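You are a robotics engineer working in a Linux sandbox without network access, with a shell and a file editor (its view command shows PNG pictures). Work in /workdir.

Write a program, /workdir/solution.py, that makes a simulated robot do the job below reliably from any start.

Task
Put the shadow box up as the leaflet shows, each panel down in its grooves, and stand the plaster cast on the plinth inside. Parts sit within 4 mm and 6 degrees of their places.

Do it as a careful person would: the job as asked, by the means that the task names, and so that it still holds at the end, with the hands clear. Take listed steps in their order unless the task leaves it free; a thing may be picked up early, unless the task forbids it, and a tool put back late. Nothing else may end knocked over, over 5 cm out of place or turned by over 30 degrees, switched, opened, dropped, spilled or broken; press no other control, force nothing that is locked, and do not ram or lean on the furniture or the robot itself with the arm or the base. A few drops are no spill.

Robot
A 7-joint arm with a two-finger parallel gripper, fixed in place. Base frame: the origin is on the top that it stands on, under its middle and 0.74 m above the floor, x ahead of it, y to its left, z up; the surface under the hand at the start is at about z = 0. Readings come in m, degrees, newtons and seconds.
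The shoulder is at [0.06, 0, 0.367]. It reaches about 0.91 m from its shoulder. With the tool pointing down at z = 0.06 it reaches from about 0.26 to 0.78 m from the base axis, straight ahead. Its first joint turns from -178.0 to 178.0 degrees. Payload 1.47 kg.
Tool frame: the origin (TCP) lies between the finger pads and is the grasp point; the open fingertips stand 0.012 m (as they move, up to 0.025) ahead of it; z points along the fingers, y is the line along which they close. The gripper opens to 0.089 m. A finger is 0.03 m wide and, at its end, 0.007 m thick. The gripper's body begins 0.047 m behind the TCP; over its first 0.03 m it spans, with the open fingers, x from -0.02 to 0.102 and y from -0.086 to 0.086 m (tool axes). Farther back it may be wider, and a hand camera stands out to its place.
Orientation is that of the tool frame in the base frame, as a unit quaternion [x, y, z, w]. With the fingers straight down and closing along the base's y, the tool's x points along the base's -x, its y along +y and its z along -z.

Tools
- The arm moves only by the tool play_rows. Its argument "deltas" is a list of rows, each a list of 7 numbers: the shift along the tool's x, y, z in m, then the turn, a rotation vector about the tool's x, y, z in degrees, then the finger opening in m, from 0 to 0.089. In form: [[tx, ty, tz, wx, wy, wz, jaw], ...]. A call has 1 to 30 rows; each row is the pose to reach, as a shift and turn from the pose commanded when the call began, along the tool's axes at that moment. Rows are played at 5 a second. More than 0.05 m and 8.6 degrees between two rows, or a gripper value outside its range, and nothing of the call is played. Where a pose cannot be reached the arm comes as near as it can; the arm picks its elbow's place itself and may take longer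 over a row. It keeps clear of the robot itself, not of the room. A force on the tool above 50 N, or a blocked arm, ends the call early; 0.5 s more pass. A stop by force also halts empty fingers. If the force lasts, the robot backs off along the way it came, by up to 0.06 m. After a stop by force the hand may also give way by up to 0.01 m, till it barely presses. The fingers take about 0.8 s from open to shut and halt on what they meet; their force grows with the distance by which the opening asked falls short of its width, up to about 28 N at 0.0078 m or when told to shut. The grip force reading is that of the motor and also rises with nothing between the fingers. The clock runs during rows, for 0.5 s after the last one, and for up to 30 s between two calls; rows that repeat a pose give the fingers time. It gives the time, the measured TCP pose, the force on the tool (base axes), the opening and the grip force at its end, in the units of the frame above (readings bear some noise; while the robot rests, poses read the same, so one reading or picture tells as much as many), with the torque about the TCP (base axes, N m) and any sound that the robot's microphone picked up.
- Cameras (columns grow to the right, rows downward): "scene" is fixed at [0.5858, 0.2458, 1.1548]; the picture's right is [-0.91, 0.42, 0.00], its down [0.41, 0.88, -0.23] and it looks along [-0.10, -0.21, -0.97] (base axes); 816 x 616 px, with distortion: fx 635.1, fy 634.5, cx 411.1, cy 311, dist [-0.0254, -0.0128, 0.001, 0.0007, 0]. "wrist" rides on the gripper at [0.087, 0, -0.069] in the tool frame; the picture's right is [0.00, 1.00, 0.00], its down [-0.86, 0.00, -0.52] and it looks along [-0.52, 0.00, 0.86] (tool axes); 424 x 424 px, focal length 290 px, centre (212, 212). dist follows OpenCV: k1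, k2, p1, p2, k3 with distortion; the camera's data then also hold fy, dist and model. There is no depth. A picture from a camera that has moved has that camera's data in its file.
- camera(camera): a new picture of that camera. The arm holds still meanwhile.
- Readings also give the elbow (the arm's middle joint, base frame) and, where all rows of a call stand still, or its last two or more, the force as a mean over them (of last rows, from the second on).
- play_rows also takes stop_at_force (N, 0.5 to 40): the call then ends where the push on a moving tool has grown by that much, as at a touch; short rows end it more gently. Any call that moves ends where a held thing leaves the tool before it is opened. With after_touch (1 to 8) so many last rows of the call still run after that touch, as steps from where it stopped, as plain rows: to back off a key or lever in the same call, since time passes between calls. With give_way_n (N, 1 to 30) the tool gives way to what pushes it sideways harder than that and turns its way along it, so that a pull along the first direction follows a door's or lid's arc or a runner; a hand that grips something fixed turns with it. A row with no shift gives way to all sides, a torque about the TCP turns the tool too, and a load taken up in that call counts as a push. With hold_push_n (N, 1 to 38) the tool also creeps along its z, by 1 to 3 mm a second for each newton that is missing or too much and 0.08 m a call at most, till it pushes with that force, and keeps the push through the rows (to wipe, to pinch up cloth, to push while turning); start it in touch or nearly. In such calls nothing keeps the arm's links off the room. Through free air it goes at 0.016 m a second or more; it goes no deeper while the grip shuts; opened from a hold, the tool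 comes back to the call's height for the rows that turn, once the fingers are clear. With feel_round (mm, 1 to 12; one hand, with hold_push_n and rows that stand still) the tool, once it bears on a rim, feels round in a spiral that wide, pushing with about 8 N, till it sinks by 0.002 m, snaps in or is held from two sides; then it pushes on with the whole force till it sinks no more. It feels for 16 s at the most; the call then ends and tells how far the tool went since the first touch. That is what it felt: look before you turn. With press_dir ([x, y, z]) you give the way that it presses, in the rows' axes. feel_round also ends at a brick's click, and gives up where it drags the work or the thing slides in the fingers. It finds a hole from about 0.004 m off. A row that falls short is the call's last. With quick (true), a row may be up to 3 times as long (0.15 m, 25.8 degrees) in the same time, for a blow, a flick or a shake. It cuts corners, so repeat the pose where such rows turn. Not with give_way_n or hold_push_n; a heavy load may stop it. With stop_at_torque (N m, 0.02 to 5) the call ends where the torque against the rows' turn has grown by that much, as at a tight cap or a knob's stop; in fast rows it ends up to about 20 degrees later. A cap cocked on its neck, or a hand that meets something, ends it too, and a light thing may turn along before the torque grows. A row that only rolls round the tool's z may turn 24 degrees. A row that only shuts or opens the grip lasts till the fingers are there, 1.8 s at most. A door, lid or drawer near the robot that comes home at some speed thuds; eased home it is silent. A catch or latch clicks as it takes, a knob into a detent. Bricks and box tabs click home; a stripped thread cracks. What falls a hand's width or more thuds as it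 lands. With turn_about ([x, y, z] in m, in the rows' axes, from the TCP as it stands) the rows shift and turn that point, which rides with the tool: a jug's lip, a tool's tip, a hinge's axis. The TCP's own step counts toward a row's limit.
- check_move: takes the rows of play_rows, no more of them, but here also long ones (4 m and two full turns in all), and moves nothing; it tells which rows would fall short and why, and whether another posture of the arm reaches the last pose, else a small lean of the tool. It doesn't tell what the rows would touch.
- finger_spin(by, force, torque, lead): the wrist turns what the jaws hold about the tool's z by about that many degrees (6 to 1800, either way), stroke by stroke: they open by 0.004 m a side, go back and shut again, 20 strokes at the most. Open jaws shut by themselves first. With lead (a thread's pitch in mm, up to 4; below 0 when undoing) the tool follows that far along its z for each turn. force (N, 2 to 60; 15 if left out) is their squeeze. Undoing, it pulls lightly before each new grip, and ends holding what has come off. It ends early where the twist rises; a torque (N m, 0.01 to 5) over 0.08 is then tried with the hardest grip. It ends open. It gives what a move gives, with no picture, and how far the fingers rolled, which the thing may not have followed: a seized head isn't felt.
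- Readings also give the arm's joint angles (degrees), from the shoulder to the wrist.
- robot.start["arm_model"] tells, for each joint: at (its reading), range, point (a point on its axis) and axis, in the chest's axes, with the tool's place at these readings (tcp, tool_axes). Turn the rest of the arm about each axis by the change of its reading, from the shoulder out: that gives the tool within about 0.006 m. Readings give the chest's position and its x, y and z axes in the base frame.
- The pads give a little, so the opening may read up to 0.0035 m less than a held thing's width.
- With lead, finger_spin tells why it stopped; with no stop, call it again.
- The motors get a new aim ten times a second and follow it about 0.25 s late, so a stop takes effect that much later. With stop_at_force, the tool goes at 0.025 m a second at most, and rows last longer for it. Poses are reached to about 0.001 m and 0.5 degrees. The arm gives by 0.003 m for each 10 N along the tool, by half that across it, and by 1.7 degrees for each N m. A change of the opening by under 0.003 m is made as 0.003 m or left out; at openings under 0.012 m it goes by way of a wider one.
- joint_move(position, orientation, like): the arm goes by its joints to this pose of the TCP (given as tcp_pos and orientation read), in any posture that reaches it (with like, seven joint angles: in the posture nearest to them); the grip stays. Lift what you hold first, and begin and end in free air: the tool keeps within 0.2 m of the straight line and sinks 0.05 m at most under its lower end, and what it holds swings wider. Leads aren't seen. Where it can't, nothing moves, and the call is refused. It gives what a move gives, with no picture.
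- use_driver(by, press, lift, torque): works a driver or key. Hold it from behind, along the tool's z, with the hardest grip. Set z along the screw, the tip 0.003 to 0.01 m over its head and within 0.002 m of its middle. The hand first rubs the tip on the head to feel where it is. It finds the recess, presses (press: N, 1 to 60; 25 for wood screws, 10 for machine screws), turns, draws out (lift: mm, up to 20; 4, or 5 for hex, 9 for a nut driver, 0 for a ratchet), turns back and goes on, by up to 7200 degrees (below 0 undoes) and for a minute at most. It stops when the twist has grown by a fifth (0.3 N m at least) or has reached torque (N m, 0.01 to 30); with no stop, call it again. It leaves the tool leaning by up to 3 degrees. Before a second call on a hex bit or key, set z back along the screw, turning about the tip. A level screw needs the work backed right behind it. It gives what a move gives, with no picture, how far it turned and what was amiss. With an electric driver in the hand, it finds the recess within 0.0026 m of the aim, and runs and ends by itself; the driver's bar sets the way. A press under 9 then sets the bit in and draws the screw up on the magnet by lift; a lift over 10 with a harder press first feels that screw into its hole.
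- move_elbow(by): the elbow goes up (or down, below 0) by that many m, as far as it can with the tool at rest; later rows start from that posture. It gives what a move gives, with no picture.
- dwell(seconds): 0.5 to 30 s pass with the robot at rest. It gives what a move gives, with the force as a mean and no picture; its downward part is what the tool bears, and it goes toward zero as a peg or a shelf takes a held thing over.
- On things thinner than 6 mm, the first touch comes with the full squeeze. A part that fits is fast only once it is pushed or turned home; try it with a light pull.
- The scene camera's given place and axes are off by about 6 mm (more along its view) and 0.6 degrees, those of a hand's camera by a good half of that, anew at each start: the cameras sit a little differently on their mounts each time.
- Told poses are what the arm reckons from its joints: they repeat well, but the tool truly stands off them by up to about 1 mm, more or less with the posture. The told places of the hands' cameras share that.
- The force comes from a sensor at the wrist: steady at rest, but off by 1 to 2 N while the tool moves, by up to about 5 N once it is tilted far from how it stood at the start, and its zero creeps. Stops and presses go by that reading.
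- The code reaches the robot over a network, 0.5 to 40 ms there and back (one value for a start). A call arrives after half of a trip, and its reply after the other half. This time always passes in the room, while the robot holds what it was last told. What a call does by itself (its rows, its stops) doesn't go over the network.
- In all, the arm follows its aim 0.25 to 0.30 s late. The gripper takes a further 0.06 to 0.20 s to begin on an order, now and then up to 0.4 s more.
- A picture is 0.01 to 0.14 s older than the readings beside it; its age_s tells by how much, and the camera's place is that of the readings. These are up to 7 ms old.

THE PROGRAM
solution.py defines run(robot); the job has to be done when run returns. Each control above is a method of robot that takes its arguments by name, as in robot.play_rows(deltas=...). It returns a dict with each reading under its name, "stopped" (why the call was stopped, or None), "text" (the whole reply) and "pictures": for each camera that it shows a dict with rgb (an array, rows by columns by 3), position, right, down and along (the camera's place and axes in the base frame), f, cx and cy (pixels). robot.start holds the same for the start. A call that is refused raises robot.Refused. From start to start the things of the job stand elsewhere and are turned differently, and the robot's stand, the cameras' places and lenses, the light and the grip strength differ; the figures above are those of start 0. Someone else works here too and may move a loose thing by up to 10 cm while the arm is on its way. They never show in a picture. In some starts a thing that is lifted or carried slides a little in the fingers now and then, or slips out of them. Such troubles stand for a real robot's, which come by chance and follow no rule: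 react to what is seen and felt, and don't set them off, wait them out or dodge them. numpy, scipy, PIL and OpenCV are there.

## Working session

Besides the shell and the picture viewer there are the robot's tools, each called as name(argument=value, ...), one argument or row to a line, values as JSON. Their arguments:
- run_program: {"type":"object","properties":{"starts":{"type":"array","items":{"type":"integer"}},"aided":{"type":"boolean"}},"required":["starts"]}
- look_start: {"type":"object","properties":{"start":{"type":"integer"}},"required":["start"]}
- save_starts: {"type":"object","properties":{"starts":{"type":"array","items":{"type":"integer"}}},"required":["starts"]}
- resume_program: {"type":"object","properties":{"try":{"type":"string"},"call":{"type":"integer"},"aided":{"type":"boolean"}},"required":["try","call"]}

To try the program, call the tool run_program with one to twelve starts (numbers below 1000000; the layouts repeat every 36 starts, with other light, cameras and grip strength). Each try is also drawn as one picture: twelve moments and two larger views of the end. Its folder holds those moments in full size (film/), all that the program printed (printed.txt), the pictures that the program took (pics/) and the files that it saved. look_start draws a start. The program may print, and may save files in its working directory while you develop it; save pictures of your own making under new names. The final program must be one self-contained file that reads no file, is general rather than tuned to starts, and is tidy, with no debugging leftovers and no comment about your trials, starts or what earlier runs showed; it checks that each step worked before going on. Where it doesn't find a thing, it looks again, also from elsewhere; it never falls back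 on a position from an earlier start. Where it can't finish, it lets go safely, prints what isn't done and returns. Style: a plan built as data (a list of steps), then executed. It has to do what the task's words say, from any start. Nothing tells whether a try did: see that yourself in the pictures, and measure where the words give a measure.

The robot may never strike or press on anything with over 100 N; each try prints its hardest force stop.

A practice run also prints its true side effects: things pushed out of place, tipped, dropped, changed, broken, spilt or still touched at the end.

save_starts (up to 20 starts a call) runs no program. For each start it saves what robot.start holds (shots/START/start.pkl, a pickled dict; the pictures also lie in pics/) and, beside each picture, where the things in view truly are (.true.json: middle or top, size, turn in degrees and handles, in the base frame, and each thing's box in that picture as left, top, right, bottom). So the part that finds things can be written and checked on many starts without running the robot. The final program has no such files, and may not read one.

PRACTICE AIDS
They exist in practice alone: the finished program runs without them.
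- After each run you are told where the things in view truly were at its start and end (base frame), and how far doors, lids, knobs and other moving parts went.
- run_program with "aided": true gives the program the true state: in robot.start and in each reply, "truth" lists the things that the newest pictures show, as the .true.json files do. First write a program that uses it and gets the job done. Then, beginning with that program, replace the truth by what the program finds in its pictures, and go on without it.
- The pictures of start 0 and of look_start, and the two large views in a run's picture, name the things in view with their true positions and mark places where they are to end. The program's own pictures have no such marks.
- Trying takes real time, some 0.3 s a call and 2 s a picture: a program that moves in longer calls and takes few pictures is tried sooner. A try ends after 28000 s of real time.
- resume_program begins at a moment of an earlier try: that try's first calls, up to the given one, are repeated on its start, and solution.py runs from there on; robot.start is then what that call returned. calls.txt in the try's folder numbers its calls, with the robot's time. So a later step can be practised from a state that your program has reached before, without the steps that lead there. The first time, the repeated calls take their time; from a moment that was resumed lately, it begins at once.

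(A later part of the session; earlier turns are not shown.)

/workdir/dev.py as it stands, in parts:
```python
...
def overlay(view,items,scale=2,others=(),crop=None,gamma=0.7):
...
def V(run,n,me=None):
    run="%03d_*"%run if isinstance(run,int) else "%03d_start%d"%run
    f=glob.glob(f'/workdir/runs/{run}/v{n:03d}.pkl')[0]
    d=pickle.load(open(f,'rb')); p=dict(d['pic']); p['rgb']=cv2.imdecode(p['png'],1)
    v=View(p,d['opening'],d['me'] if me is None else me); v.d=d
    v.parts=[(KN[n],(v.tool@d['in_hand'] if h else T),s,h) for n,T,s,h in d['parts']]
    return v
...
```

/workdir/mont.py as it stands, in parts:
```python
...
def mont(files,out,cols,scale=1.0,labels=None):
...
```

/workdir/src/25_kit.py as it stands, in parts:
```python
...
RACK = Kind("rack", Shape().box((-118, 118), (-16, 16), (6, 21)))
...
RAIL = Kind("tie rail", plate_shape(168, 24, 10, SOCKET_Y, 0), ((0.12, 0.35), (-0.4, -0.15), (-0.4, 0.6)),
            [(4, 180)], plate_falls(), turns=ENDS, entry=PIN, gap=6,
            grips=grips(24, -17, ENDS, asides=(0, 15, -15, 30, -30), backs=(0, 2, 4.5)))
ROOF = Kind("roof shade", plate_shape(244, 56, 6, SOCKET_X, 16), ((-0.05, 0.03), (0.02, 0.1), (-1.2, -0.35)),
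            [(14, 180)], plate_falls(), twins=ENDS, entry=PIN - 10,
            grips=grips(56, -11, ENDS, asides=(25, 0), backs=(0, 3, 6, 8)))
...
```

```bash
cd /workdir; cat src/60_job.py
```

```text
# ---------------------------------------------------------------- choosing grips and ways

CLEAR_HEIGHT = 0.23


def approach(tool, distance):
    """The pose from which the hand comes to this one: from above, and the last of the way along the fingers."""
    along = min(distance, 0.04)
    return shift(z=distance - along) @ tool @ shift(z=-along)


def squared(part):
    """The part's pose as the jaws will take it: a round part's y is level, and so is one that is a little off."""
    x, y, z = part.pose[:3, :3].T
    if part.kind in PANELS:
        return part.pose
    if part.kind in (PLINTH, CAST):
        y = unit(np.cross(UP, z)) if tilt(part.pose) > 20 else unit(np.cross(z, [1, 0, 0]))
        return pose(part.pose[:3, 3], np.c_[np.cross(y, z), y, z])
    return part.pose


def level(tool, middle):
    """Turns a grip about the part's middle till the jaws close level, if they nearly do."""
    roll = np.degrees(np.arcsin(tool[2, 1]))
    if abs(roll) > 20:
        return tool
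    axis = unit(np.cross(tool[:3, 1], UP))
    return pose(middle) @ twist(np.r_[0, 0, 0, -roll * DEG * axis]) @ pose(-middle) @ tool


def room(solids, obstacles):
    """How far the obstacle points keep from the solids, up to 3 cm."""
    least = 0.03
    for shape, frame in solids:
        low, high = shape.bounds()
        points = apply(inv(frame), obstacles)
        least = shape.distance(points[((points > low - least) & (points < high + least)).all(1)]).min(initial=least)
    return least


class Grip:
    """A way to take a part: the tool's pose on it, the part's width there and the opening to come in with."""

    def __init__(self, part, on_part, width, gap):
        self.part, self.on_part, self.width, self.opening = part, on_part, width, min(width + 2 * gap, 0.089)

    def tool(self):
        tool = squared(self.part) @ self.on_part
        return tool if self.part.kind in PANELS else level(tool, self.part.middle)


class Planner:
    def __init__(self, arm, bench):
        self.arm, self.bench = arm, bench
        self.failed = []

    def awkwardness(self, tool, opening, obstacles):
        """The cost of bringing the tool to this pose; infinite if it can't be done."""
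        hand = hand_shape(opening)
        corners = np.array([corner for box in hand.boxes for corner in itertools.product(*box.T)])
        if apply(tool, corners)[:, 2].min() < 0.5 * MM:
            return np.inf
        obstacles = obstacles[np.linalg.norm(obstacles[:, :2] - tool[:2, 3], axis=1) < 0.3]
        least = room([(hand, approach(tool, back)) for back in (0, 0.015, 0.03, 0.05, 0.075, 0.1)], obstacles)
        if least < 0.5 * MM:
            return np.inf
        effort = max(self.arm.kinematics.effort(approach(tool, back)) for back in (0, 0.1))
        return effort + 3 * max(0, 1 - least / 0.012) ** 2

    def rate(self, part, on_part, width, obstacles):
        """The cost of taking a part like this, with the fingers coming in closer to it where there is little room."""
        for gap in (part.kind.gap, 2.5 * MM):
            grip = Grip(part, on_part, width, gap)
            tool = grip.tool()
            cost = self.awkwardness(tool, grip.opening, obstacles) + (gap < part.kind.gap)
            if np.isfinite(cost):
                break
        return cost + 3 * sum(apart(other, tool, 15, 25) < 1 for other in self.failed), grip

    def goal(self, step, part, in_hand, opening):
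        """The cheapest of the turns in which the part may go to its place; a post may be parked there turned wrongly."""
        obstacles = self.bench.obstacles(part)
        ways = [(0, spin) for spin in step.kind.turns] + [(8, spin) for spin in step.kind.twins[1:] if step.kind in POSTS]
        least, best = np.inf, step.place
        for cost, spin in ways:
            if cost < least - 0.2:
                cost += self.awkwardness(self.bench.floor.pose @ step.place @ spin @ inv(in_hand), opening, obstacles)
                if cost < least:
                    least, best = cost, step.place @ spin
        return least, best

    def choose(self, step):
        """The easiest part and grip for a step."""
        parts = [part for part in self.bench.parts if part.kind is step.kind and not part.step and part.pose is not None]
        in_the_way = [part for part in parts
                      if np.linalg.norm(part.middle - apply(self.bench.floor.pose @ step.place, part.kind.middle)) < 0.02]
        least, best = np.inf, None
        for part in in_the_way or parts:
            obstacles = self.bench.obstacles(part)
            for on_part, width, cost in sorted(step.kind.grips, key=lambda way: way[2]):
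                if cost < least - 0.2:
                    extra, grip = self.rate(part, on_part, width, obstacles)
                    cost += extra
                if cost < least - 0.2:
                    cost += self.goal(step, part, inv(on_part), grip.opening)[0]
                if cost < least - 0.2:
                    least, best = cost, grip
        if best is None:
            raise Trouble(f"there is no way to take the {step.kind.name}")
        trace("choose", float(least), best.on_part, best.opening)
        return best

    def route(self, target, held, in_hand):
        """Poses that take the held part straight to a target, rising only as far as the things in between ask."""
        poses = self.arm.line(target)
        obstacles, hand = self.bench.obstacles(held), hand_shape(self.arm.opening)
        heights = []
        for tool in poses:
            tool[2, 3] = min(poses[0][2, 3], target[2, 3]) if tool is not poses[0] else tool[2, 3]
            nearby = obstacles[np.linalg.norm(obstacles[:, :2] - tool[:2, 3], axis=1) < 0.3]
            tool[2, 3] += max(0, 0.03 - apply(tool @ in_hand, held.kind.skin)[:, 2].min())
            while room([(hand, tool), (held.kind.shape, tool @ in_hand)], nearby) < 0.014 and tool[2, 3] < 0.5:
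                tool[2, 3] += 0.01
            heights.append(tool[2, 3])
        heights = maximum_filter1d(heights, 3)
        heights[-1] = max(heights[-1], target[2, 3])
        for tool, height in zip(poses, np.minimum(np.maximum.accumulate(heights), np.maximum.accumulate(heights[::-1])[::-1])):
            tool[2, 3] = height
        trace("route", heights)
        return poses + [target]


# ---------------------------------------------------------------- the job

class Job:
    def __init__(self, robot):
        self.arm, self.bench = Arm(robot), Bench()
        self.planner = Planner(self.arm, self.bench)
        self.grip = self.in_hand = self.origin = None

    @property
    def held(self):
        return self.grip and self.grip.part

    # ---- moving

    def check_hold(self):
        lost = "left the tool" in (self.arm.state["stopped"] or "")
        if self.held and (lost or self.arm.opening < self.grip.width - max(2.5 * MM, 0.2 * self.grip.width)):
            trace("LOST", self.arm.state["text"])
            name, self.held.pose, self.grip = self.held.kind.name, None, None
            raise Trouble(f"the {name} slipped out of the fingers")

    def went(self, stopped):
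        self.check_hold()
        if stopped:
            raise Trouble(f"the arm was stopped: {stopped}")

    def move(self, target, speed=0.2):
        self.went(self.arm.glide(target, speed))

    def touch(self, target, force, speed=0.025):
        """Goes towards a pose till something is met; tells whether it was."""
        stopped = self.arm.glide(target, speed, stop_at_force=force)
        self.check_hold()
        return bool(stopped)

    def aloft(self, tool):
        """The pose over this one from which the arm may swing, drawn in or out as its reach demands."""
        lowest = apply(tool @ self.in_hand, self.held.kind.skin)[:, 2].min() if self.held else np.inf
        rise = max(0, CLEAR_HEIGHT - min(lowest, tool[2, 3] - 0.04)) * UP
        outward = unit(tool[:3, 3] * [1, 1, 0])
        _, pull = min((self.arm.kinematics.effort(pose(rise + pull * outward) @ tool) + 25 * abs(pull), pull)
                      for pull in (0, -0.03, 0.03, -0.06, 0.06, -0.09))
        return pose(rise + pull * outward) @ tool

    def travel(self, target):
        """Up, across by the joints and down to a pose."""
        start, end = self.aloft(self.arm.aim), self.aloft(target)
        if start[2, 3] > self.arm.aim[2, 3] + 0.01:
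            self.move(start)
        self.went(self.arm.swing(end))
        if not np.allclose(end, target):
            self.move(target)

    def carry(self, target):
        """Takes the held part to a pose by the straight way, or else by the joints."""
        stopped = self.arm.follow(self.planner.route(target, self.held, self.in_hand))
        self.check_hold()
        if stopped or apart(target, self.arm.tool, 5, 2) > 1:
            trace("SHORT", self.arm.state["text"])
            self.travel(target)

    # ---- looking

    def look(self):
        view = self.arm.look()
        if self.held:
            self.held.pose = view.tool @ self.in_hand
        return view

    def look_round(self, azimuths, radius, height):
        """Views straight down from an arc about the robot."""
        self.arm.jaw = 0.089
        here = heading(self.arm.tool[:3, 3])
        self.arm.glide(self.aloft(shift(z=0.05) @ self.arm.aim))
        views = []
        for azimuth in sorted(azimuths, reverse=here > np.mean(azimuths)):
            self.arm.swing(turn("z", azimuth) @ hand_pose((radius, 0, height), 0, 35))
            views.append(self.look())
        return views

    def survey(self):
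        """Finds the floor, learns from it how the camera truly sits, and then finds the rest."""
        bench, views = self.bench, []
        for first, radius in ((-93, 0.47), (-107, 0.55), (-100, 0.4)):
            views += self.look_round(range(first, -first, 28), radius, 0.54)
            bench.grey = np.median(np.concatenate([tint(view.image)[:280:4, ::4].reshape(-1, 3) for view in views]), 0)
            bench.find(Finder(views, bench.grey, bench.solids()), bench.floor, spots_near(np.zeros(2), 0.8))
            if bench.floor.pose is not None:
                break
        else:
            raise Trouble("the stage floor isn't to be seen")
        place, close = bench.floor.middle, []
        for yaw, lean, height in ((130, 0, 0.27), (45, 15, 0.25), (-45, 15, 0.25), (-130, 0, 0.27)):
            self.went(self.arm.swing(hand_pose((*place[:2], height), heading(place) + yaw, lean)))
            close.append(self.look())
        result = fit(close, [bench.floor.solid], spread((5, 5, 0.3), (0.03, 0.03, 2)),
                     mount_leeway=spread((2.5, 2.5, 5), (0.4, 0.4, 0.4)), widths=(6, 4, 2.5, 1.5, 0.9, 0.6))
        trace("cal", result, self.arm.mount_error)
        bench.floor.pose = result.pose
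        bench.floor.pose = bench.identify(bench.floor, close, spread((1, 1, 0.05), (0.02, 0.02, 0.3))).pose
        bench.take_stock(views + close)

    def search(self, kind):
        """Looks the table over again, first near the hand and then everywhere, till no part of this kind is missing."""
        bench, spot = self.bench, self.arm.tool[:3, 3]
        azimuths, radius = heading(spot) + np.array([-22, 0, 22]), np.clip(np.hypot(*spot[:2]) - 0.03, 0.38, 0.6)
        bench.review(self.look_round(azimuths, radius, 0.42), spots_near(spot, 0.3))
        for first, radius, height in ((-84, 0.42, 0.48), (-96, 0.58, 0.45)):
            if any(part.kind is kind and part.pose is None for part in bench.parts):
                bench.review(self.look_round(range(first, -first, 24), radius, height), spots_near(bench.floor.middle, 0.7))

    def measure(self, view, z_leeway):
        """Finds where the held part sits in the fingers."""
        part = self.held
        if part.kind in PANELS:
            result = fit([view], [part.solid], spread((0.01, 0.7, 0.01), (0.4, 0.01, 0.4)), axes=view.tool)
            trace("side", result, inv(view.tool) @ result.move @ view.tool)
            part.pose = result.pose
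            part.pose = panel_in_hand(view, part, z_leeway)
            trace("ends", inv(view.tool) @ part.pose @ inv(self.in_hand))
        else:
            result = fit([view], [part.solid], spread((3, 0.7, z_leeway), (0.5, 2.5, 0.5)), axes=view.tool)
            trace("held", result, inv(view.tool) @ result.move @ view.tool)
            part.pose = result.pose
        self.in_hand = inv(view.tool) @ part.pose

    def sight(self, view, step):
        """Where the floor stands as this view shows it, judged by all that is built on it."""
        bench = self.bench
        built = [bench.floor, *bench.built()]
        result = fit([view], [thing.solid for thing in built], spread((1.5, 1.5, 0.05), (0.02, 0.02, 0.4)), bench.solids(*built))
        trace("built", result, inv(bench.floor.pose) @ result.pose)
        frame = result.pose
        for part in built[1:]:
            if part.kind in (*POSTS, PLINTH):
                r = fit([view], [(part.kind.shape, result.move @ part.pose)], spread((0.6, 0.6, 0.01), (0.01, 0.01, 0.01)),
                        bench.solids(part), axes=result.pose, wide=False)
                if r.sought > 20:
                    trace("   " + part.step.name, r, untwist(inv(result.pose) @ r.move @ result.pose)[:2] / MM)
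                    if step.kind is CAST and part.kind is PLINTH:
                        frame = r.move @ result.pose
        return frame

    # ---- the steps

    def refine(self, part, views, leeway):
        """Fits a loose part to close views; if it isn't there, it counts as missing."""
        result = self.bench.identify(part, views, leeway)
        trace("pick", result, inv(part.pose) @ result.pose)
        if result.share < 0.5:
            part.pose = None
            raise Trouble(f"the {part.kind.name} isn't where it was")
        part.pose = result.pose

    def pick(self, step):
        arm, grip = self.arm, self.planner.choose(step)
        for _ in range(3):
            arm.jaw = min(0.089, grip.opening + 0.02)
            self.travel(approach(grip.tool(), 0.1))
            views = [self.look()]
            self.refine(grip.part, views, spread((5, 5, 2), (2, 2, 5)))
            grip = self.planner.choose(step)
            if apart(arm.aim, approach(grip.tool(), 0.1), 30, 20) < 1:
                break
        else:
            raise Trouble(f"the {step.kind.name} can't be made out")
        part, arm.jaw = grip.part, grip.opening
        self.move(approach(grip.tool(), 0.04))
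        self.refine(part, views + [self.look()], spread((2, 2, 2), (1, 1, 1)))
        tool = grip.tool()
        self.planner.failed.append(tool)
        self.move(approach(tool, 0.04))
        for _ in range(2):
            if not self.touch(tool, 7):
                break
            trace("met", untwist(inv(arm.tool) @ tool)[:3] / MM, arm.state["force"])
        if np.linalg.norm(arm.tool[:3, 3] - tool[:3, 3]) > 6 * MM:
            self.move(approach(tool, 0.1))
            raise Trouble(f"the fingers met something on their way to the {part.kind.name}")
        arm.set_jaw(0)
        trace("grip", arm.opening, arm.state["force"])
        if abs(arm.opening - grip.width) > 3.5 * MM:
            arm.set_jaw(grip.opening)
            self.move(approach(tool, 0.1))
            raise Trouble(f"the fingers missed the {part.kind.name}")
        self.planner.failed.pop()
        slip = untwist(inv(arm.tool) @ squared(part) @ grip.on_part) * [1, 0, 1, 0, 1, 0]
        self.grip, self.in_hand, self.origin = grip, twist(slip) @ inv(grip.on_part), arm.aim
        self.move(shift(z=0.03) @ arm.aim, 0.04)

    def seat(self, step):
        kind, arm, bench = step.kind, self.arm, self.bench
        cost, place = self.planner.goal(step, self.held, self.in_hand, self.grip.opening)
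        foot = np.array([0, 0, kind.skin[:, 2].min()])
        aside = pose(-0.04 * unit(place[:3, 3] * [1, 1, 0]) + 0.01 * UP) if kind in PANELS else np.eye(4)
        z_leeway = 0.5 if kind is CAST else 2
        for attempt, (dx, dy) in enumerate(((0, 0), (0, 0), (0, 0), (1, 0), (-1, 0), (0, 1), (0, -1), (1, 1), (-1, -1), (0, 0))):
            lookout = shift(z=kind.entry + 0.02) @ bench.floor.pose @ aside @ place @ inv(self.in_hand)
            self.move(lookout, 0.08) if attempt else self.carry(lookout)
            view = self.look()
            self.measure(view, z_leeway)
            floor = self.sight(view, step)
            goal = floor @ place @ shift(dx * MM, dy * MM)

            def miss():
                return apply(goal, foot) - apply(arm.tool @ self.in_hand, foot)

            if kind in PANELS:
                self.move(shift(z=kind.entry + 0.03) @ goal @ inv(self.in_hand), 0.08)
            self.move(shift(z=kind.entry + 0.006) @ goal @ inv(self.in_hand), 0.04)
            trace("above", miss() / MM)
            blocked = self.touch(shift(z=max(-0.002, kind.entry - 0.008)) @ goal @ inv(self.in_hand), 4, 0.01)
            trace("enter", miss() / MM, arm.state["force"], blocked)
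            if not blocked:
                blocked = self.touch(shift(z=-0.004) @ goal @ inv(self.in_hand), 6)
                trace("home", miss() / MM, arm.state["force"], blocked)
            short = -miss()[2]
            if short < min(0.005, kind.entry * 0.5):
                break
            if abs(short - kind.entry) < 0.008 and kind is not CAST:
                self.in_hand = inv(arm.tool) @ shift(z=kind.entry + 0.0003 - short) @ arm.tool @ self.in_hand
                z_leeway = 0.1
            self.move(shift(z=miss()[2] + kind.entry + 0.02) @ arm.aim, 0.05)
        else:
            raise Trouble(f"the {kind.name} doesn't go into its place")
        part = self.held
        part.pose = floor @ place
        self.release()
        result = bench.identify(part, [self.look()], spread((1.5, 1.5, 1), (0.7, 0.7, 1)))
        trace("check", result, inv(part.pose) @ result.pose)
        part.pose = result.pose if result.share > 0.4 else None
        bench.judge(part)
        if part.step:
            part.pose = bench.floor.pose @ step.place

    def release(self):
        grip, self.grip = self.grip, None
        self.arm.set_jaw(grip.opening)
        self.move(approach(self.arm.aim, 0.04), 0.1)
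        self.move(shift(z=0.04) @ self.arm.aim)

    def work(self):
        """Carries out the plan; a step that didn't work out is tried again after a new look at the table."""
        tries = {step: 0 for step in PLAN}
        while self.bench.undone():
            step = self.bench.undone()[0]
            tries[step] += 1
            if tries[step] > 4:
                raise Trouble(f"the {step.name} couldn't be fitted")
            print("==", step.name)
            try:
                if not self.held:
                    if any(part.kind is step.kind and part.pose is None for part in self.bench.parts):
                        self.search(step.kind)
                        continue
                    self.pick(step)
                self.seat(step)
            except Trouble as trouble:
                print(f"{step.name}: {trouble}")
        self.search(None)


def panel_in_hand(view, part, z_leeway):
    """A held panel is seen edge on: its pose follows from where its near end begins and ends in the picture."""
    half = part.kind.skin[:, 0].max() * np.sign(part.pose[:3, 0] @ view.tool[:3, 0])
    rows, misses = [], []
    for z in (-PANEL_HEIGHT * MM, 0):
        corner = apply(part.pose, [half, 0, z])
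        pixel = view.project(corner)
        width = abs(view.project(corner + 2 * MM * part.pose[:3, 1]) - pixel)[0]
        steps = np.arange(-30, 30.1, 0.5)

        def strip(columns):
            return sample(view.light, pixel + np.stack(np.meshgrid(columns, steps), -1)).mean(1)

        signal = strip(np.linspace(-0.4, 0.4, 5) * width)
        if z:
            signal = np.linalg.norm(signal - strip(np.array([-1, 1]) * (width + 3)), axis=1, keepdims=True)
            slope = gaussian_filter1d(signal, 3, axis=0, order=1)[:, 0]
        else:
            slope = np.linalg.norm(gaussian_filter1d(signal, 3, axis=0, order=1), axis=1)
        misses.append(steps[np.argmax(slope * np.exp(-0.5 * (steps / 25) ** 2))])
        rows.append([(view.project(apply(view.tool @ twist(step) @ inv(view.tool), corner)) - pixel)[1]
                     for step in np.diag(spread((1.5, 0, z_leeway), (0, 2, 0)))])
    trace("corners", np.array(misses))
    rows = np.array(rows)
    step = rows.T @ np.linalg.solve(rows @ rows.T + np.diag([0.3, 2.0]) ** 2, misses)
    return view.tool @ twist(step * spread((1.5, 0, z_leeway), (0, 2, 0))) @ inv(view.tool) @ part.pose


def run(robot):
    job = Job(robot)
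    try:
        job.survey()
        job.work()
    except Trouble as trouble:
        print(f"stopped: {trouble}")
    for step in job.bench.undone():
        print(f"not done: {step.name}")
```

View /workdir/start0/pics/000_scene.png

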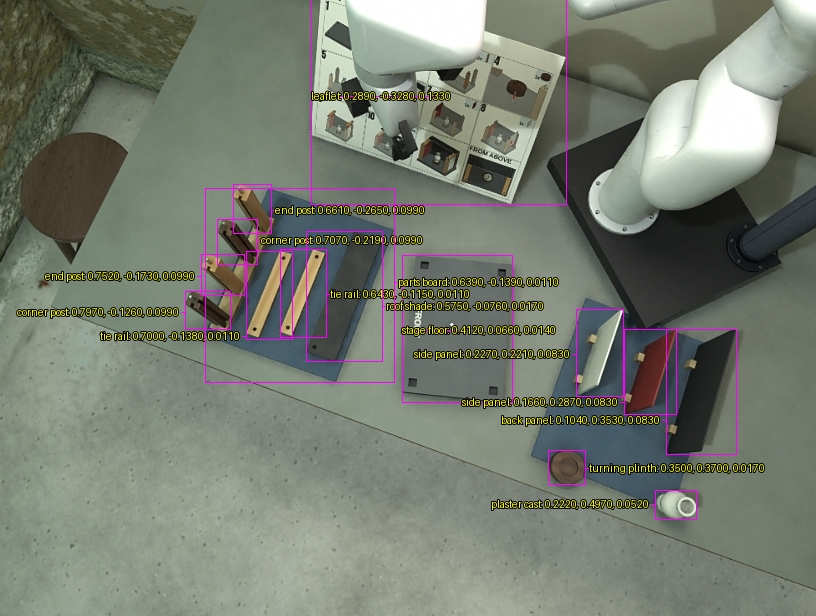

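```bash
cd /workdir; cat tr.py mont.py t4.py; ls runs; ls runs/014_start36 | head -80; cat runs/014_start36/printed.txt | cut -c1-200 | head -220
```

```text
import json,pickle,numpy as np
def truth(i):
    out=[]
    for c in('scene','wrist'):
        for t in json.load(open(f'shots/{i}/pics/000_{c}.true.json'))['things']:
            if not any(o['name']==t['name'] and np.allclose(o['centre'],t['centre']) for o in out): out.append(t)
    return out
def start(i): return pickle.load(open(f'shots/{i}/start.pkl','rb'))
import sys,cv2,numpy as np
def mont(files,out,cols,scale=1.0,labels=None):
    ims=[]
    for i,f in enumerate(files):
        im=cv2.imread(f) if isinstance(f,str) else f.copy()
        if scale!=1: im=cv2.resize(im,None,fx=scale,fy=scale,interpolation=cv2.INTER_AREA if scale<1 else cv2.INTER_CUBIC)
        cv2.putText(im,str(labels[i] if labels else i),(5,20),0,0.7,(0,255,255),2)
        ims.append(im)
    h=max(i.shape[0] for i in ims); w=max(i.shape[1] for i in ims)
    rows=(len(ims)+cols-1)//cols
    M=np.zeros((rows*h,cols*w,3),np.uint8)
    for i,im in enumerate(ims):
        M[i//cols*h:i//cols*h+im.shape[0],i%cols*w:i%cols*w+im.shape[1]]=im
    cv2.imwrite(out,M)
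if __name__=='__main__':
    mont(sys.argv[4:],sys.argv[1],int(sys.argv[2]),float(sys.argv[3]))
from dev import *
import time
class R: pass
from tr import start
st=start(0); r=R(); r.start=st
print([k for k in st])
arm=Arm(r)
for s in map(int,sys.argv[1:]):
    P=true_parts(s); b=Bench(); b.parts=[]
    for k,T,t in P:
        if k is FLOOR: b.floor.pose=T
        else:
            if k is CAST and t>45: T=None
            b.parts.append(Thing(k,T))
    class F:
        def add(s,x): pass
    b.add_fixtures(F(),WHITE_PANEL); b.add_fixtures(F(),CORNER_POST)
    pl=Planner(arm,b); out=[]; t0=time.time()
    import dev
    for step in PLAN:
        L=[]; dev.trace=lambda *a:L.append(a)
        try:
            g=pl.choose(step); out.append('%.1f%s'%(L[-1][1],'n' if g.opening<g.width+0.007 else '')); g.part.pose=b.floor.pose@step.place; g.part.step=step
        except Trouble as e: out.append('XX')
    print(s,' '.join(out),'%.0fs'%(time.time()-t0))
002_start1
004_start0
005_start0
006_start0
007_start0
008_start0
009_start0
010_start0
010_start6
011_start17
012_start0
012_start6
012_start9
013_start37
013_start39
013_start40
013_start41
013_start44
013_start48
013_start50
013_start53
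013_start56
013_start59
013_start62
013_start69
014_start36
014_start60
calls.txt
film
film.png
log.pkl
pics
printed.txt
solution.py
v000.pkl
v001.pkl
v002.pkl
v003.pkl
v004.pkl
v005.pkl
v006.pkl
v007.pkl
v008.pkl
v009.pkl
v010.pkl
v011.pkl
v012.pkl
v013.pkl
v014.pkl
v015.pkl
v016.pkl
v017.pkl
v018.pkl
v019.pkl
v020.pkl
v021.pkl
v022.pkl
v023.pkl
v024.pkl
v025.pkl
v026.pkl
v027.pkl
v028.pkl
v029.pkl
v030.pkl
v031.pkl
v032.pkl
v033.pkl
v034.pkl
v035.pkl
v036.pkl
v037.pkl
v038.pkl
v039.pkl
v040.pkl
v041.pkl
v042.pkl
v043.pkl
v044.pkl
v045.pkl
v046.pkl
v047.pkl
v048.pkl
v049.pkl
v050.pkl
v051.pkl
v052.pkl
v053.pkl
v054.pkl
v055.pkl
v056.pkl
  t15 v6 find: stage floor 1.6039 [409.94 69.4 17.98 -0.28 0.3 58.72]
  t32 v10 cal: share 0.75 sup 1237 [-0.44 -1.19 -1.15 0.18 0.22 0.08]
  t32 v10 find: leaflet 2.0343 [ 253.67 -366.07 263.66 28.47 -11.8 -45.37]
  t32 v10 find: red panel 1.3397 [167.68 287.11 157.51 1.22 1.3 42.28]
  t32 v10    fit: share 0.54 sup 104 [165.9 288.12 155.1 1.69 0.74 43.26]
  t32 v10 find: back panel 0.9797 [105.31 353.59 155.32 2.26 0.75 42.76]
  t32 v10    fit: share 0.54 sup 76 [105.7 354.12 155.73 2. 1.31 43.39]
  t32 v10 find: white panel 2.1198 [227.77 221.86 157.82 1.23 0.7 43.33]
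  t32 v10    fit: share 0.70 sup 226 [229.11 220.77 157.97 1.98 0.84 42.45]
  t32 v10 find: end post 2.4729 [ 753.73 -172.61 168.94 0.98 0.82 51.92]
  t32 v10    fit: share 0.75 sup 158 [ 753.24 -172.01 170.2 -0.22 0.86 138.34]
  t32 v10 find: end post 2.2537 [ 661.36 -265.65 168.75 0.23 0.68 42.01]
  t32 v10    fit: share 0.70 sup 148 [ 661.49 -265.02 170.48 0.14 0.65 133.52]
  t32 v10 find: corner post 2.0961 [ 704.82 -219.77 167.82 0.57 -1.23 43.72]
  t32 v10    fit: share 0.78 sup 126 [ 706.28 -218.73 171.9 0.18 0.52 135.19]
  t32 v10 find: corner post 2.0714 [ 795.75 -127.85 168.46 0.18 -1.53 56.54]
  t32 v10    fit: share 0.82 sup 139 [ 797.67 -125.14 171.69 -0.46 0.47 141.11]
  t32 v10 find: roof shade 3.9483 [574.67 -78.05 20.55 1.24 -0.43 45.46]
  t32 v10    fit: share 0.76 sup 657 [ 574.85 -75.84 19.75 0.17 0.04 -134.53]
  t32 v10 find: tie rail 3.4526 [ 702.16 -140.67 16.72 -0.97 0.74 45.67]
  t32 v10    fit: share 0.87 sup 212 [ 700.74 -138.62 15.22 -0.2 -0.21 45.96]
  t32 v10 find: tie rail 3.4592 [ 644.86 -116.45 16.51 0.45 0.32 44.98]
  t32 v10    fit: share 0.88 sup 219 [ 643.93 -114.9 15.21 -0.06 -0.09 45.32]
  t32 v10 find: plinth 1.5520 [351.52 372.07 26.3 -0.02 2.58 8.15]
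  t32 v10    fit: share 0.75 sup 80 [350.42 372.04 26.38 -0.23 1.96 8.19]
  t32 v10 find: cast 1.2188 [221.69 498.12 97.67 -0.44 -0.6 -7.65]
  t32 v10    fit: share 0.75 sup 33 [221.79 499.5 96.15 -0.09 -0.39 -7.65]
== back left post
  t32 v10 choose: 2.8907 [ 0. 0. -15. -0. -150. -0.] 0.0400
  t66 v11 pick: share 0.82 sup 52 [ 1.01 -0.82 -3.48 -0.72 -0.02 0.16]
  t66 v11 choose: 3.5128 [ 0. 0. -15. -0. -150. -0.] 0.0400
  t70 v12 pick: share 0.74 sup 119 [0.22 0.14 0.64 0.22 0.21 0.15]
  t74 v12 grip: 0.0241 [-0.3, 0.0, -0.1]
  t76 v12 route: [0.19 0.19 0.19 0.19 0.19 0.19 0.19 0.19 0.19 0.19 0.19 0.19 0.19 0.19 0.19 0.19 0.19 0.19 0.19 0.19]
  t81 v13 TRUTH: corner post [ 1.82 -0.48 -1.29] 1
  t81 v13 held: share 0.82 sup 85 [ 0.61 -0.62 -1. -0.44 0.04 0.13]
  t81 v13 built: share 0.93 sup 91 [-0.06 -0.77 0. -0. 0. -0.06]
  t82 v13 above: [ -0.11  -0.61 -20.37]
  t84 v13 enter: [ 0.09 -0.41 -6.17] [-0.1, 0.2, -0.8] False
  t85 v13 home: [ 0.04 -0.27  0.43] [-0.4, 0.0, 0.5] True
  t89 v14 check: share 0.83 sup 65 [0.18 0.11 1.11 0.06 0.06 0.06]
== back right post
  t89 v14 choose: 1.9037 [ 0. 0. -15. 115.23 -115.23 22.4 ] 0.0400
  t97 v15 pick: share 0.80 sup 76 [ 0.41 0.96 -0.35 -0.51 -0.39 -5.39]
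  t97 v15 choose: 1.6939 [ 0. 0. -15. 115.23 -115.23 22.4 ] 0.0400
  t99 v16 pick: share 0.76 sup 176 [ 0.05 -0.15 0.17 0.16 0.01 -0.43]
  t104 v16 grip: 0.0241 [-0.5, 0.0, 0.2]
  t105 v16 route: [0.19 0.19 0.19 0.19 0.19 0.19 0.19 0.19 0.19 0.19 0.19 0.19 0.19 0.19 0.19 0.19 0.19 0.19 0.19 0.19 0.19 0.19 0.19 0.19 0.19]
  t112 v17 TRUTH: corner post [-0.28 -0.26  0.55] 0
  t112 v17 held: share 0.74 sup 141 [ 0.11 -0.44 0.13 -0.19 -0.16 -0.26]
  t112 v17 built: share 0.81 sup 231 [-0.06 -0.14 -0.05 0.01 0. -0.02]
  t113 v17 above: [  0.38  -0.46 -19.65]
  t115 v17 enter: [ 0.44 -0.01 -5.95] [-0.3, -0.1, -0.8] False
  t116 v17 home: [ 0.32 -0.43 -0.55] [-0.7, 0.1, 0.3] True
  t119 v18 check: share 0.83 sup 87 [-1. 0.58 0.04 -0.15 -0.11 0.2 ]
== front left post
  t119 v18 choose: 0.0064 [ 0. 0. -15. 127.28 127.28 0. ] 0.0400
  t126 v19 pick: share 0.86 sup 81 [ 0.52 0.01 -0.02 -0.2 -0.1 2.1 ]
  t126 v19 choose: 0.0042 [ 0. 0. -15. 127.28 127.28 0. ] 0.0400
  t127 v20 pick: share 0.70 sup 217 [-0.35 0.47 2.1 -0.32 -0.01 0.06]
  t132 v20 grip: 0.0241 [-0.2, 0.3, 0.3]
  t134 v20 route: [0.19 0.19 0.19 0.19 0.19 0.19 0.19 0.19 0.19 0.19 0.19 0.19 0.19 0.19 0.19 0.19]
  t138 v21 TRUTH: end post [0.81 0.63 1.47] 0
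  t138 v21 held: share 0.87 sup 82 [ 0.21 -0.54 1.1 -0.18 0.04 0.13]
  t138 v21 built: share 0.85 sup 314 [ 0.53 0.07 -0.01 -0. 0. -0.01]
  t138 v21    back right post: share 0.72 sup 70 [ 0.02 -0.01]
  t139 v21 above: [ -0.22   0.45 -20.31]
  t141 v21 enter: [ 0.18  0.55 -6.51] [-0.3, 0.1, -0.4] False
  t142 v21 home: [-0.23  0.57 -0.31] [-0.4, -0.4, 0.5] True
  t145 v22 check: share 0.87 sup 93 [ 0.16 0.51 0.71 -0.04 0.02 -0.19]
== front right post
  t145 v22 choose: 0.7200 [ 0. 0. -15. -0. -168. -0.] 0.0400
  t151 v23 pick: share 0.94 sup 68 [ 1.73 0.68 0.63 -0.47 0.05 -2.92]
  t151 v23 choose: 0.7284 [ 0. 0. -15. -0. -168. -0.] 0.0400
  t152 v24 pick: share 0.88 sup 164 [-0.13 -0.02 0.16 -0.03 0.02 0.11]
  t157 v24 grip: 0.0241 [-0.2, -0.4, -0.2]
  t159 v24 route: [0.19 0.19 0.19 0.19 0.19 0.19 0.19 0.19 0.19 0.19 0.19 0.19 0.19 0.19 0.19 0.19]
  t163 v25 TRUTH: end post [-0.65  0.45 -0.36] 1
  t163 v25 held: share 0.77 sup 77 [ 1.26 -0.48 -0.85 -0.28 -0.77 -0.29]
  t163 v25 built: share 0.83 sup 304 [-0.01 1.13 -0.01 -0.02 0.02 -0.2 ]
  t163 v25    back right post: share 0.89 sup 102 [0.11 0.22]
  t164 v25 above: [ -0.16   0.31 -20.09]
  t166 v25 enter: [-0.44  0.41 -5.89] [-0.3, -0.1, -0.5] False
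  t167 v25 home: [-1.06 -0.06 -1.19] [-0.3, 0.1, 0.4] True
  t171 v26 check: share 0.92 sup 81 [ 0.31 0.03 -0.35 0.15 0.41 -0.26]
== plinth
  t171 v26 choose: 0.6760 [ 0. 0. 2. 180. 0. 0.] 0.0740
  t182 v27 pick: share 0.77 sup 163 [-2.23 -1.82 -0.35 0.15 -1.49 0.17]
  t182 v27 choose: 0.6474 [ 0. 0. 2. 180. 0. 0.] 0.0740
  t189 v28 pick: share 0.61 sup 332 [ 0.04 0.23 0.33 -0. -0.07 0. ]
  t194 v28 grip: 0.0577 [-0.2, -0.3, 0.1]
  t196 v28 route: [0.06 0.06 0.06 0.15 0.2  0.23 0.23 0.23 0.23 0.23 0.23 0.2  0.17 0.07]
  t202 v29 TRUTH: turning plinth [ 1.67  0.55 -0.9 ] 0
  t202 v29 held: share 0.54 sup 167 [-0.2 -0.52 -1.08 -0.46 2.04 0.02]
  t202 v29 built: share 0.84 sup 100 [-0.17 0.54 0.01 -0.01 0.01 -0.09]
  t202 v29    back right post: share 0.74 sup 24 [ 0.12 -0.  ]
  t203 v29 above: [ -0.12  -0.83 -15.15]
  t205 v29 enter: [ 0.03 -0.19 -0.95] [-0.2, 0.4, 0.0] True
  t208 v30 check: share 0.66 sup 131 [ 0.99 0.67 -0.47 -0.06 -0.52 -0.01]
== plaster cast
  t208 v30 choose: 0.0083 [ 0. 0. -38. 180. 0. 0.] 0.0615
  t214 v31 pick: share 0.88 sup 109 [ 0.34 -0.87 2.34 -0.18 0.13 -0.24]
  t214 v31 choose: 0.0052 [ 0. 0. -38. 180. 0. 0.] 0.0615
  t215 v32 pick: share 0.76 sup 277 [-0.07 -0.03 -0.34 0.16 0.04 0.02]
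  t220 v32 grip: 0.0455 [-0.4, 0.0, -0.1]
  t222 v32 route: [0.09 0.09 0.09 0.09 0.09 0.09 0.09 0.09 0.09 0.09 0.15 0.16 0.21 0.23 0.23 0.23 0.2  0.13 0.12 0.11 0.11]
  t229 v33 TRUTH: plaster cast [-1.47  0.73  0.85] 0
  t229 v33 held: share 0.60 sup 153 [ 0.73 -0.62 -0.67 -0.67 -0.92 -0.01]
  t229 v33 built: share 0.64 sup 264 [-0.4 0.51 -0.16 0.01 0.01 0.15]
  t229 v33    front right post: share 0.69 sup 32 [-0.34  0.64]
  t229 v33    plinth: share 0.73 sup 88 [ 0.31 -0.17]
  t230 v33 above: [ -0.53  -0.6  -12.36]
  t232 v33 enter: [-0.43 -0.2  -1.66] [-0.4, 0.7, -0.3] True
  t236 v34 check: share 0.83 sup 115 [-0.06 -0.57 1.81 -0.1 -0.32 0. ]
== back panel
  t236 v34 choose: 0.0541 [ 35. 0. -20. 180. 0. 0.] 0.0280
  t240 v35 pick: share 0.82 sup 119 [-2.34 -0.87 -0.51 -0.74 -0.35 -0.49]
  t240 v35 choose: 0.0338 [ 35. 0. -20. 180. 0. 0.] 0.0280
  t241 v36 pick: share 0.74 sup 286 [ 0.07 -0.05 -0.33 0.1 0.05 0.07]
  t246 v36 grip: 0.0041 [-0.1, 0.1, -0.1]
  t247 v36 route: [0.17 0.17 0.2  0.3  0.3  0.3  0.3  0.3  0.3  0.3  0.3  0.17 0.17 0.31 0.33 0.33 0.33 0.33]
  t252 v37 TRUTH: back panel [ 0.38  0.6  -2.46] 0
  t252 v37 side: share 0.78 sup 100 [ 0.01 -0.48 -0.01 -0.05 0. 0.18]
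  t252 v37 corners: [ 0. -2.]
  t252 v37 ends: [ 0.23 -0.48 0.14 -0.05 -0.11 0.18]
  t252 v37 built: share 0.66 sup 477 [-0.45 0.75 0. -0.03 -0.01 0.07]
  t252 v37    front right post: share 0.82 sup 99 [-0.09  0.09]
  t252 v37    front left post: share 0.86 sup 46 [0.38 0.28]
  t252 v37    back left post: share 0.87 sup 34 [-0.   -0.03]
  t252 v37    back right post: share 0.88 sup 60 [0.65 0.37]
  t256 v37 above: [   0.03   -0.2  -155.81]
  t258 v37 enter: [   0.03   -0.6  -141.41] [-0.3, 0.2, -0.7] False
  t265 v37 home: [-0.15 -0.56  2.74] [-0.5, -0.2, 0.3] True
  t268 v38 check: share 0.47 sup 148 [ 0.17 -0.95 -1. 0.21 0.15 0.29]
== red panel
  t268 v38 choose: 1.0409 [ 25. 0. -20. 180. 0. 0.] 0.0280
  t272 v39 pick: share 0.62 sup 117 [-1.57 -1.68 -1.15 -0.41 0.47 -0.34]
  t272 v39 choose: 1.0360 [ 25. 0. -20. 180. 0. 0.] 0.0280
  t273 v40 pick: share 0.67 sup 244 [-0.47 -0.23 -2.68 0.24 -0.4 0.04]
  t278 v40 grip: 0.0041 [-0.6, 0.0, -0.1]
  t279 v40 route: [0.17 0.22 0.23 0.3  0.3  0.3  0.3  0.3  0.17 0.31 0.31 0.31 0.31 0.31 0.31 0.31 0.31 0.33]
  t284 v41 TRUTH: side panel [ 2.25  0.26 -5.61] 0
  t284 v41 side: share 0.81 sup 117 [ 0.01 -0.42 -0.01 -0.05 0. 0.09]
  t284 v41 corners: [1.5 3.5]
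  t284 v41 ends: [-0.55 -0.42 -0.66 -0.05 -0.13 0.09]
  t284 v41 built: share 0.67 sup 510 [ 0.33 0.06 -0.04 -0. 0.01 0.01]
  t284 v41    front right post: share 0.91 sup 40 [-0.24  0.2 ]
  t284 v41    front left post: share 0.90 sup 69 [ 0.07 -0.  ]
  t284 v41    back left post: share 0.94 sup 60 [ 0.27 -0.25]
  t284 v41    back right post: share 0.91 sup 104 [0.15 0.13]
  t284 v41    plinth: share 0.77 sup 21 [-0.09 -0.41]
  t287 v41 above: [  -0.13   -0.52 -156.04]
  t289 v41 enter: [  -0.23   -0.32 -142.04] [-0.8, 0.0, -0.5] False
  t296 v41 home: [ 1.27 -0.56  4.06] [-1.0, 0.5, -0.8] False
  t299 v42 check: share 0.46 sup 76 [ 0.03 4.17 0.14 -0.86 -0. -0.27]
== white panel
  t299 v42 choose: 1.6235 [ 0. 0. -20. 180. 0. 0.] 0.0280
  t303 v43 pick: share 0.54 sup 120 [-0.26 0.24 -3.19 -0.59 0.05 0.77]
  t303 v43 choose: 1.6124 [ 0. 0. -20. 180. 0. 0.] 0.0280
  t306 v44 pick: share 0.64 sup 252 [ -2.78 -0.23 -11.15 0.39 -0.85 -0.13]
  t310 v44 grip: 0.0041 [-0.8, 0.1, -0.2]
  t312 v44 route: [0.18 0.18 0.18 0.18 0.18 0.18 0.18 0.31 0.32 0.32 0.32 0.32 0.32 0.32 0.32 0.32 0.33]
  t316 v45 TRUTH: side panel [  1.12  -0.53 -12.78] 1
  t316 v45 side: share 0.55 sup 105 [-0.01 -0.02 -0.01 0.21 0. 0. ]
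  t316 v45 corners: [ 0. 11.]
  t316 v45 ends: [-1.24 -0.02 -0.83 0.21 0.63 -0. ]
  t316 v45 built: share 0.62 sup 609 [-0.18 0.14 0.03 0.04 0. -0.08]
  t316 v45    front right post: share 0.92 sup 89 [-0.32  0.24]
  t316 v45    front left post: share 0.94 sup 62 [ 0.16 -0.35]
  t316 v45    back right post: share 0.87 sup 50 [0.27 0.37]
  t320 v45 above: [  -0.68   -0.49 -155.88]
  t322 v45 enter: [  -0.78   -0.59 -142.18] [-0.4, 0.0, -0.5] False
  t328 v45 home: [-0.88 -0.09  4.02] [-0.6, -0.3, -0.6] False
  t332 v46 check: share 0.64 sup 92 [ 0.02 0.47 -0.01 -0.1 0.02 -0.6 ]
== left tie rail
  t332 v46 choose: 0.3932 [ 0. 0. 17. 180. 0. 0.] 0.0360
  t337 v47 pick: share 0.96 sup 176 [-0.77 2.03 -1.03 -0.11 0.43 0.1 ]
  t337 v47 choose: 0.3957 [ 0. 0. 17. 180. 0. 0.] 0.0360
  t338 v48 pick: share 0.54 sup 347 [ 0.01 0.02 -0.3 0.06 0.13 0.02]
  t341 v48 met: [-1.05 -1.22  8.78] [-0.5, 0.9, 1.1]
  t343 v48 met: [-0.61 -3.89  8.85] [-1.3, 0.8, 1.7]
left tie rail: the fingers met something on their way to the tie rail
== left tie rail
  t344 v48 choose: 0.3973 [ 0. 0. 17. 0. 180. 0.] 0.0360
  t352 v49 pick: share 0.27 sup 169 [11.85 0.74 1.96 0.21 -3.97 0.12]
left tie rail: the tie rail isn't where it was
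== left tie rail
  t360 v52 review: stage floor share 0.91 sup 119 [ 1.6 0.3 -0.62 0.23 -0.2 0.02]
  t360 v52 review: red panel share 0.00 sup 0 [ 0. 0. 0. 0. 0. -0.]
  t360 v52 review: back panel share 0.63 sup 17 [-0.02 1.54 0.41 -0.02 -0.13 0.85]
  t360 v52 review: white panel share 0.77 sup 89 [-0.01 -1.18 -0.33 -0.05 0.01 -0.37]
  t360 v52 review: end post share 0.89 sup 28 [-0.57 -0.79 -0.08 -0.06 0.01 -0.37]
  t360 v52 review: end post share 0.82 sup 123 [-1.2 -0.4 -0.92 0.18 0.32 -0.08]
  t360 v52 review: corner post share 0.00 sup 0 [ 0. 0. 0. -0. 0. -0.]
  t360 v52 review: corner post share 0.79 sup 42 [-0.41 1.18 0.07 0.08 0.06 -0.07]
  t360 v52 review: roof shade share 0.75 sup 151 [-1.21 -0.11 0.03 -0.26 -0.34 0.03]
  t360 v52 review: tie rail share 0.93 sup 108 [ 0.72 1. -0.64 0.07 -0.18 0.09]
  t360 v52 review: plinth share 0.76 sup 44 [ 0.8 0.03 -0.1 0.1 -0.07 0. ]
  t360 v52 review: cast share 0.88 sup 83 [ 0.2 -0.51 0.13 -0.3 -0.02 0. ]
  t360 v52 find: tie rail 1.9125 [ 657.76 -217.89 9.7 -1.1 -4.86 45.92]
  t360 v52    fit: share 0.90 sup 134 [ 655.02 -217.8 12.65 -3.2 -2.65 46. ]
== left tie rail
  t360 v52 choose: 0.3926 [ 0. 0. 17. 180. 0. 0.] 0.0360
  t368 v53 pick: share 0.97 sup 175 [-0.9 1.35 0.17 0.09 0.51 0.13]
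  t368 v53 choose: 0.3983 [ 0. 0. 17. 180. 0. 0.] 0.0360
  t369 v54 pick: share 0.91 sup 349 [-0.01 0.12 -0.05 0.23 -0.16 0.02]
  t374 v54 grip: 0.0241 [-0.6, -0.2, 0.4]
  t375 v54 route: [0.06 0.06 0.06 0.06 0.06 0.2  0.23 0.23 0.23 0.23 0.23 0.23 0.23 0.23 0.23]
  t380 v55 TRUTH: tie rail [ 0.68 -0.07 -0.91] 0
  t380 v55 held: share 0.88 sup 138 [ 0.14 -0.39 -0.09 0.04 -0.01 0.13]
  t380 v55 built: share 0.59 sup 329 [-0.65 -0.92 -0. -0.01 -0.01 -0.11]
  t380 v55    plinth: share 0.81 sup 61 [0.88 0.6 ]
  t381 v55 above: [  0.49   0.11 -25.87]
  t383 v55 enter: [  0.09  -0.09 -11.77] [-0.2, 0.0, -0.2] False
  t385 v55 home: [-0.41  0.31  0.03] [-0.3, -0.2, 0.1] True
  t388 v56 check: share 0.95 sup 160 [-0.16 0.41 -0.45 0.03 0.37 0.02]
== right tie rail
right tie rail: there is no way to take the tie rail
== right tie rail
right tie rail: there is no way to take the tie rail
```

```bash
cd /workdir; ls runs/014_start36/film; tail -30 runs/014_start36/printed.txt | cut -c1-250; export OMP_NUM_THREADS=1; python -u -c "
from dev import *
ims=[]
for n in (47,48,49,50,51,53):
    v=V((14,36),n); ims.append(overlay(v,[(k.shape,T) for k,T,s,h in v.parts if k in (RAIL,ROOF,RACK)],1.3))
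mont(ims,'tmp/a.png',3)
"
```

```text
00_0s.png
01_25s.png
02_71s.png
03_88s.png
04_110s.png
05_132s.png
06_167s.png
07_201s.png
08_240s.png
09_284s.png
10_335s.png
11_388s.png
  t360 v52 review: plinth share 0.76 sup 44 [ 0.8 0.03 -0.1 0.1 -0.07 0. ]
  t360 v52 review: cast share 0.88 sup 83 [ 0.2 -0.51 0.13 -0.3 -0.02 0. ]
  t360 v52 find: tie rail 1.9125 [ 657.76 -217.89 9.7 -1.1 -4.86 45.92]
  t360 v52    fit: share 0.90 sup 134 [ 655.02 -217.8 12.65 -3.2 -2.65 46. ]
== left tie rail
  t360 v52 choose: 0.3926 [ 0. 0. 17. 180. 0. 0.] 0.0360
  t368 v53 pick: share 0.97 sup 175 [-0.9 1.35 0.17 0.09 0.51 0.13]
  t368 v53 choose: 0.3983 [ 0. 0. 17. 180. 0. 0.] 0.0360
  t369 v54 pick: share 0.91 sup 349 [-0.01 0.12 -0.05 0.23 -0.16 0.02]
  t374 v54 grip: 0.0241 [-0.6, -0.2, 0.4]
  t375 v54 route: [0.06 0.06 0.06 0.06 0.06 0.2  0.23 0.23 0.23 0.23 0.23 0.23 0.23 0.23 0.23]
  t380 v55 TRUTH: tie rail [ 0.68 -0.07 -0.91] 0
  t380 v55 held: share 0.88 sup 138 [ 0.14 -0.39 -0.09 0.04 -0.01 0.13]
  t380 v55 built: share 0.59 sup 329 [-0.65 -0.92 -0. -0.01 -0.01 -0.11]
  t380 v55    plinth: share 0.81 sup 61 [0.88 0.6 ]
  t381 v55 above: [  0.49   0.11 -25.87]
  t383 v55 enter: [  0.09  -0.09 -11.77] [-0.2, 0.0, -0.2] False
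  t385 v55 home: [-0.41  0.31  0.03] [-0.3, -0.2, 0.1] True
  t388 v56 check: share 0.95 sup 160 [-0.16 0.41 -0.45 0.03 0.37 0.02]
== right tie rail
right tie rail: there is no way to take the tie rail
== right tie rail
right tie rail: there is no way to take the tie rail
== right tie rail
right tie rail: there is no way to take the tie rail
== right tie rail
right tie rail: there is no way to take the tie rail
stopped: the right tie rail couldn't be fitted
not done: right tie rail
not done: roof shade
```

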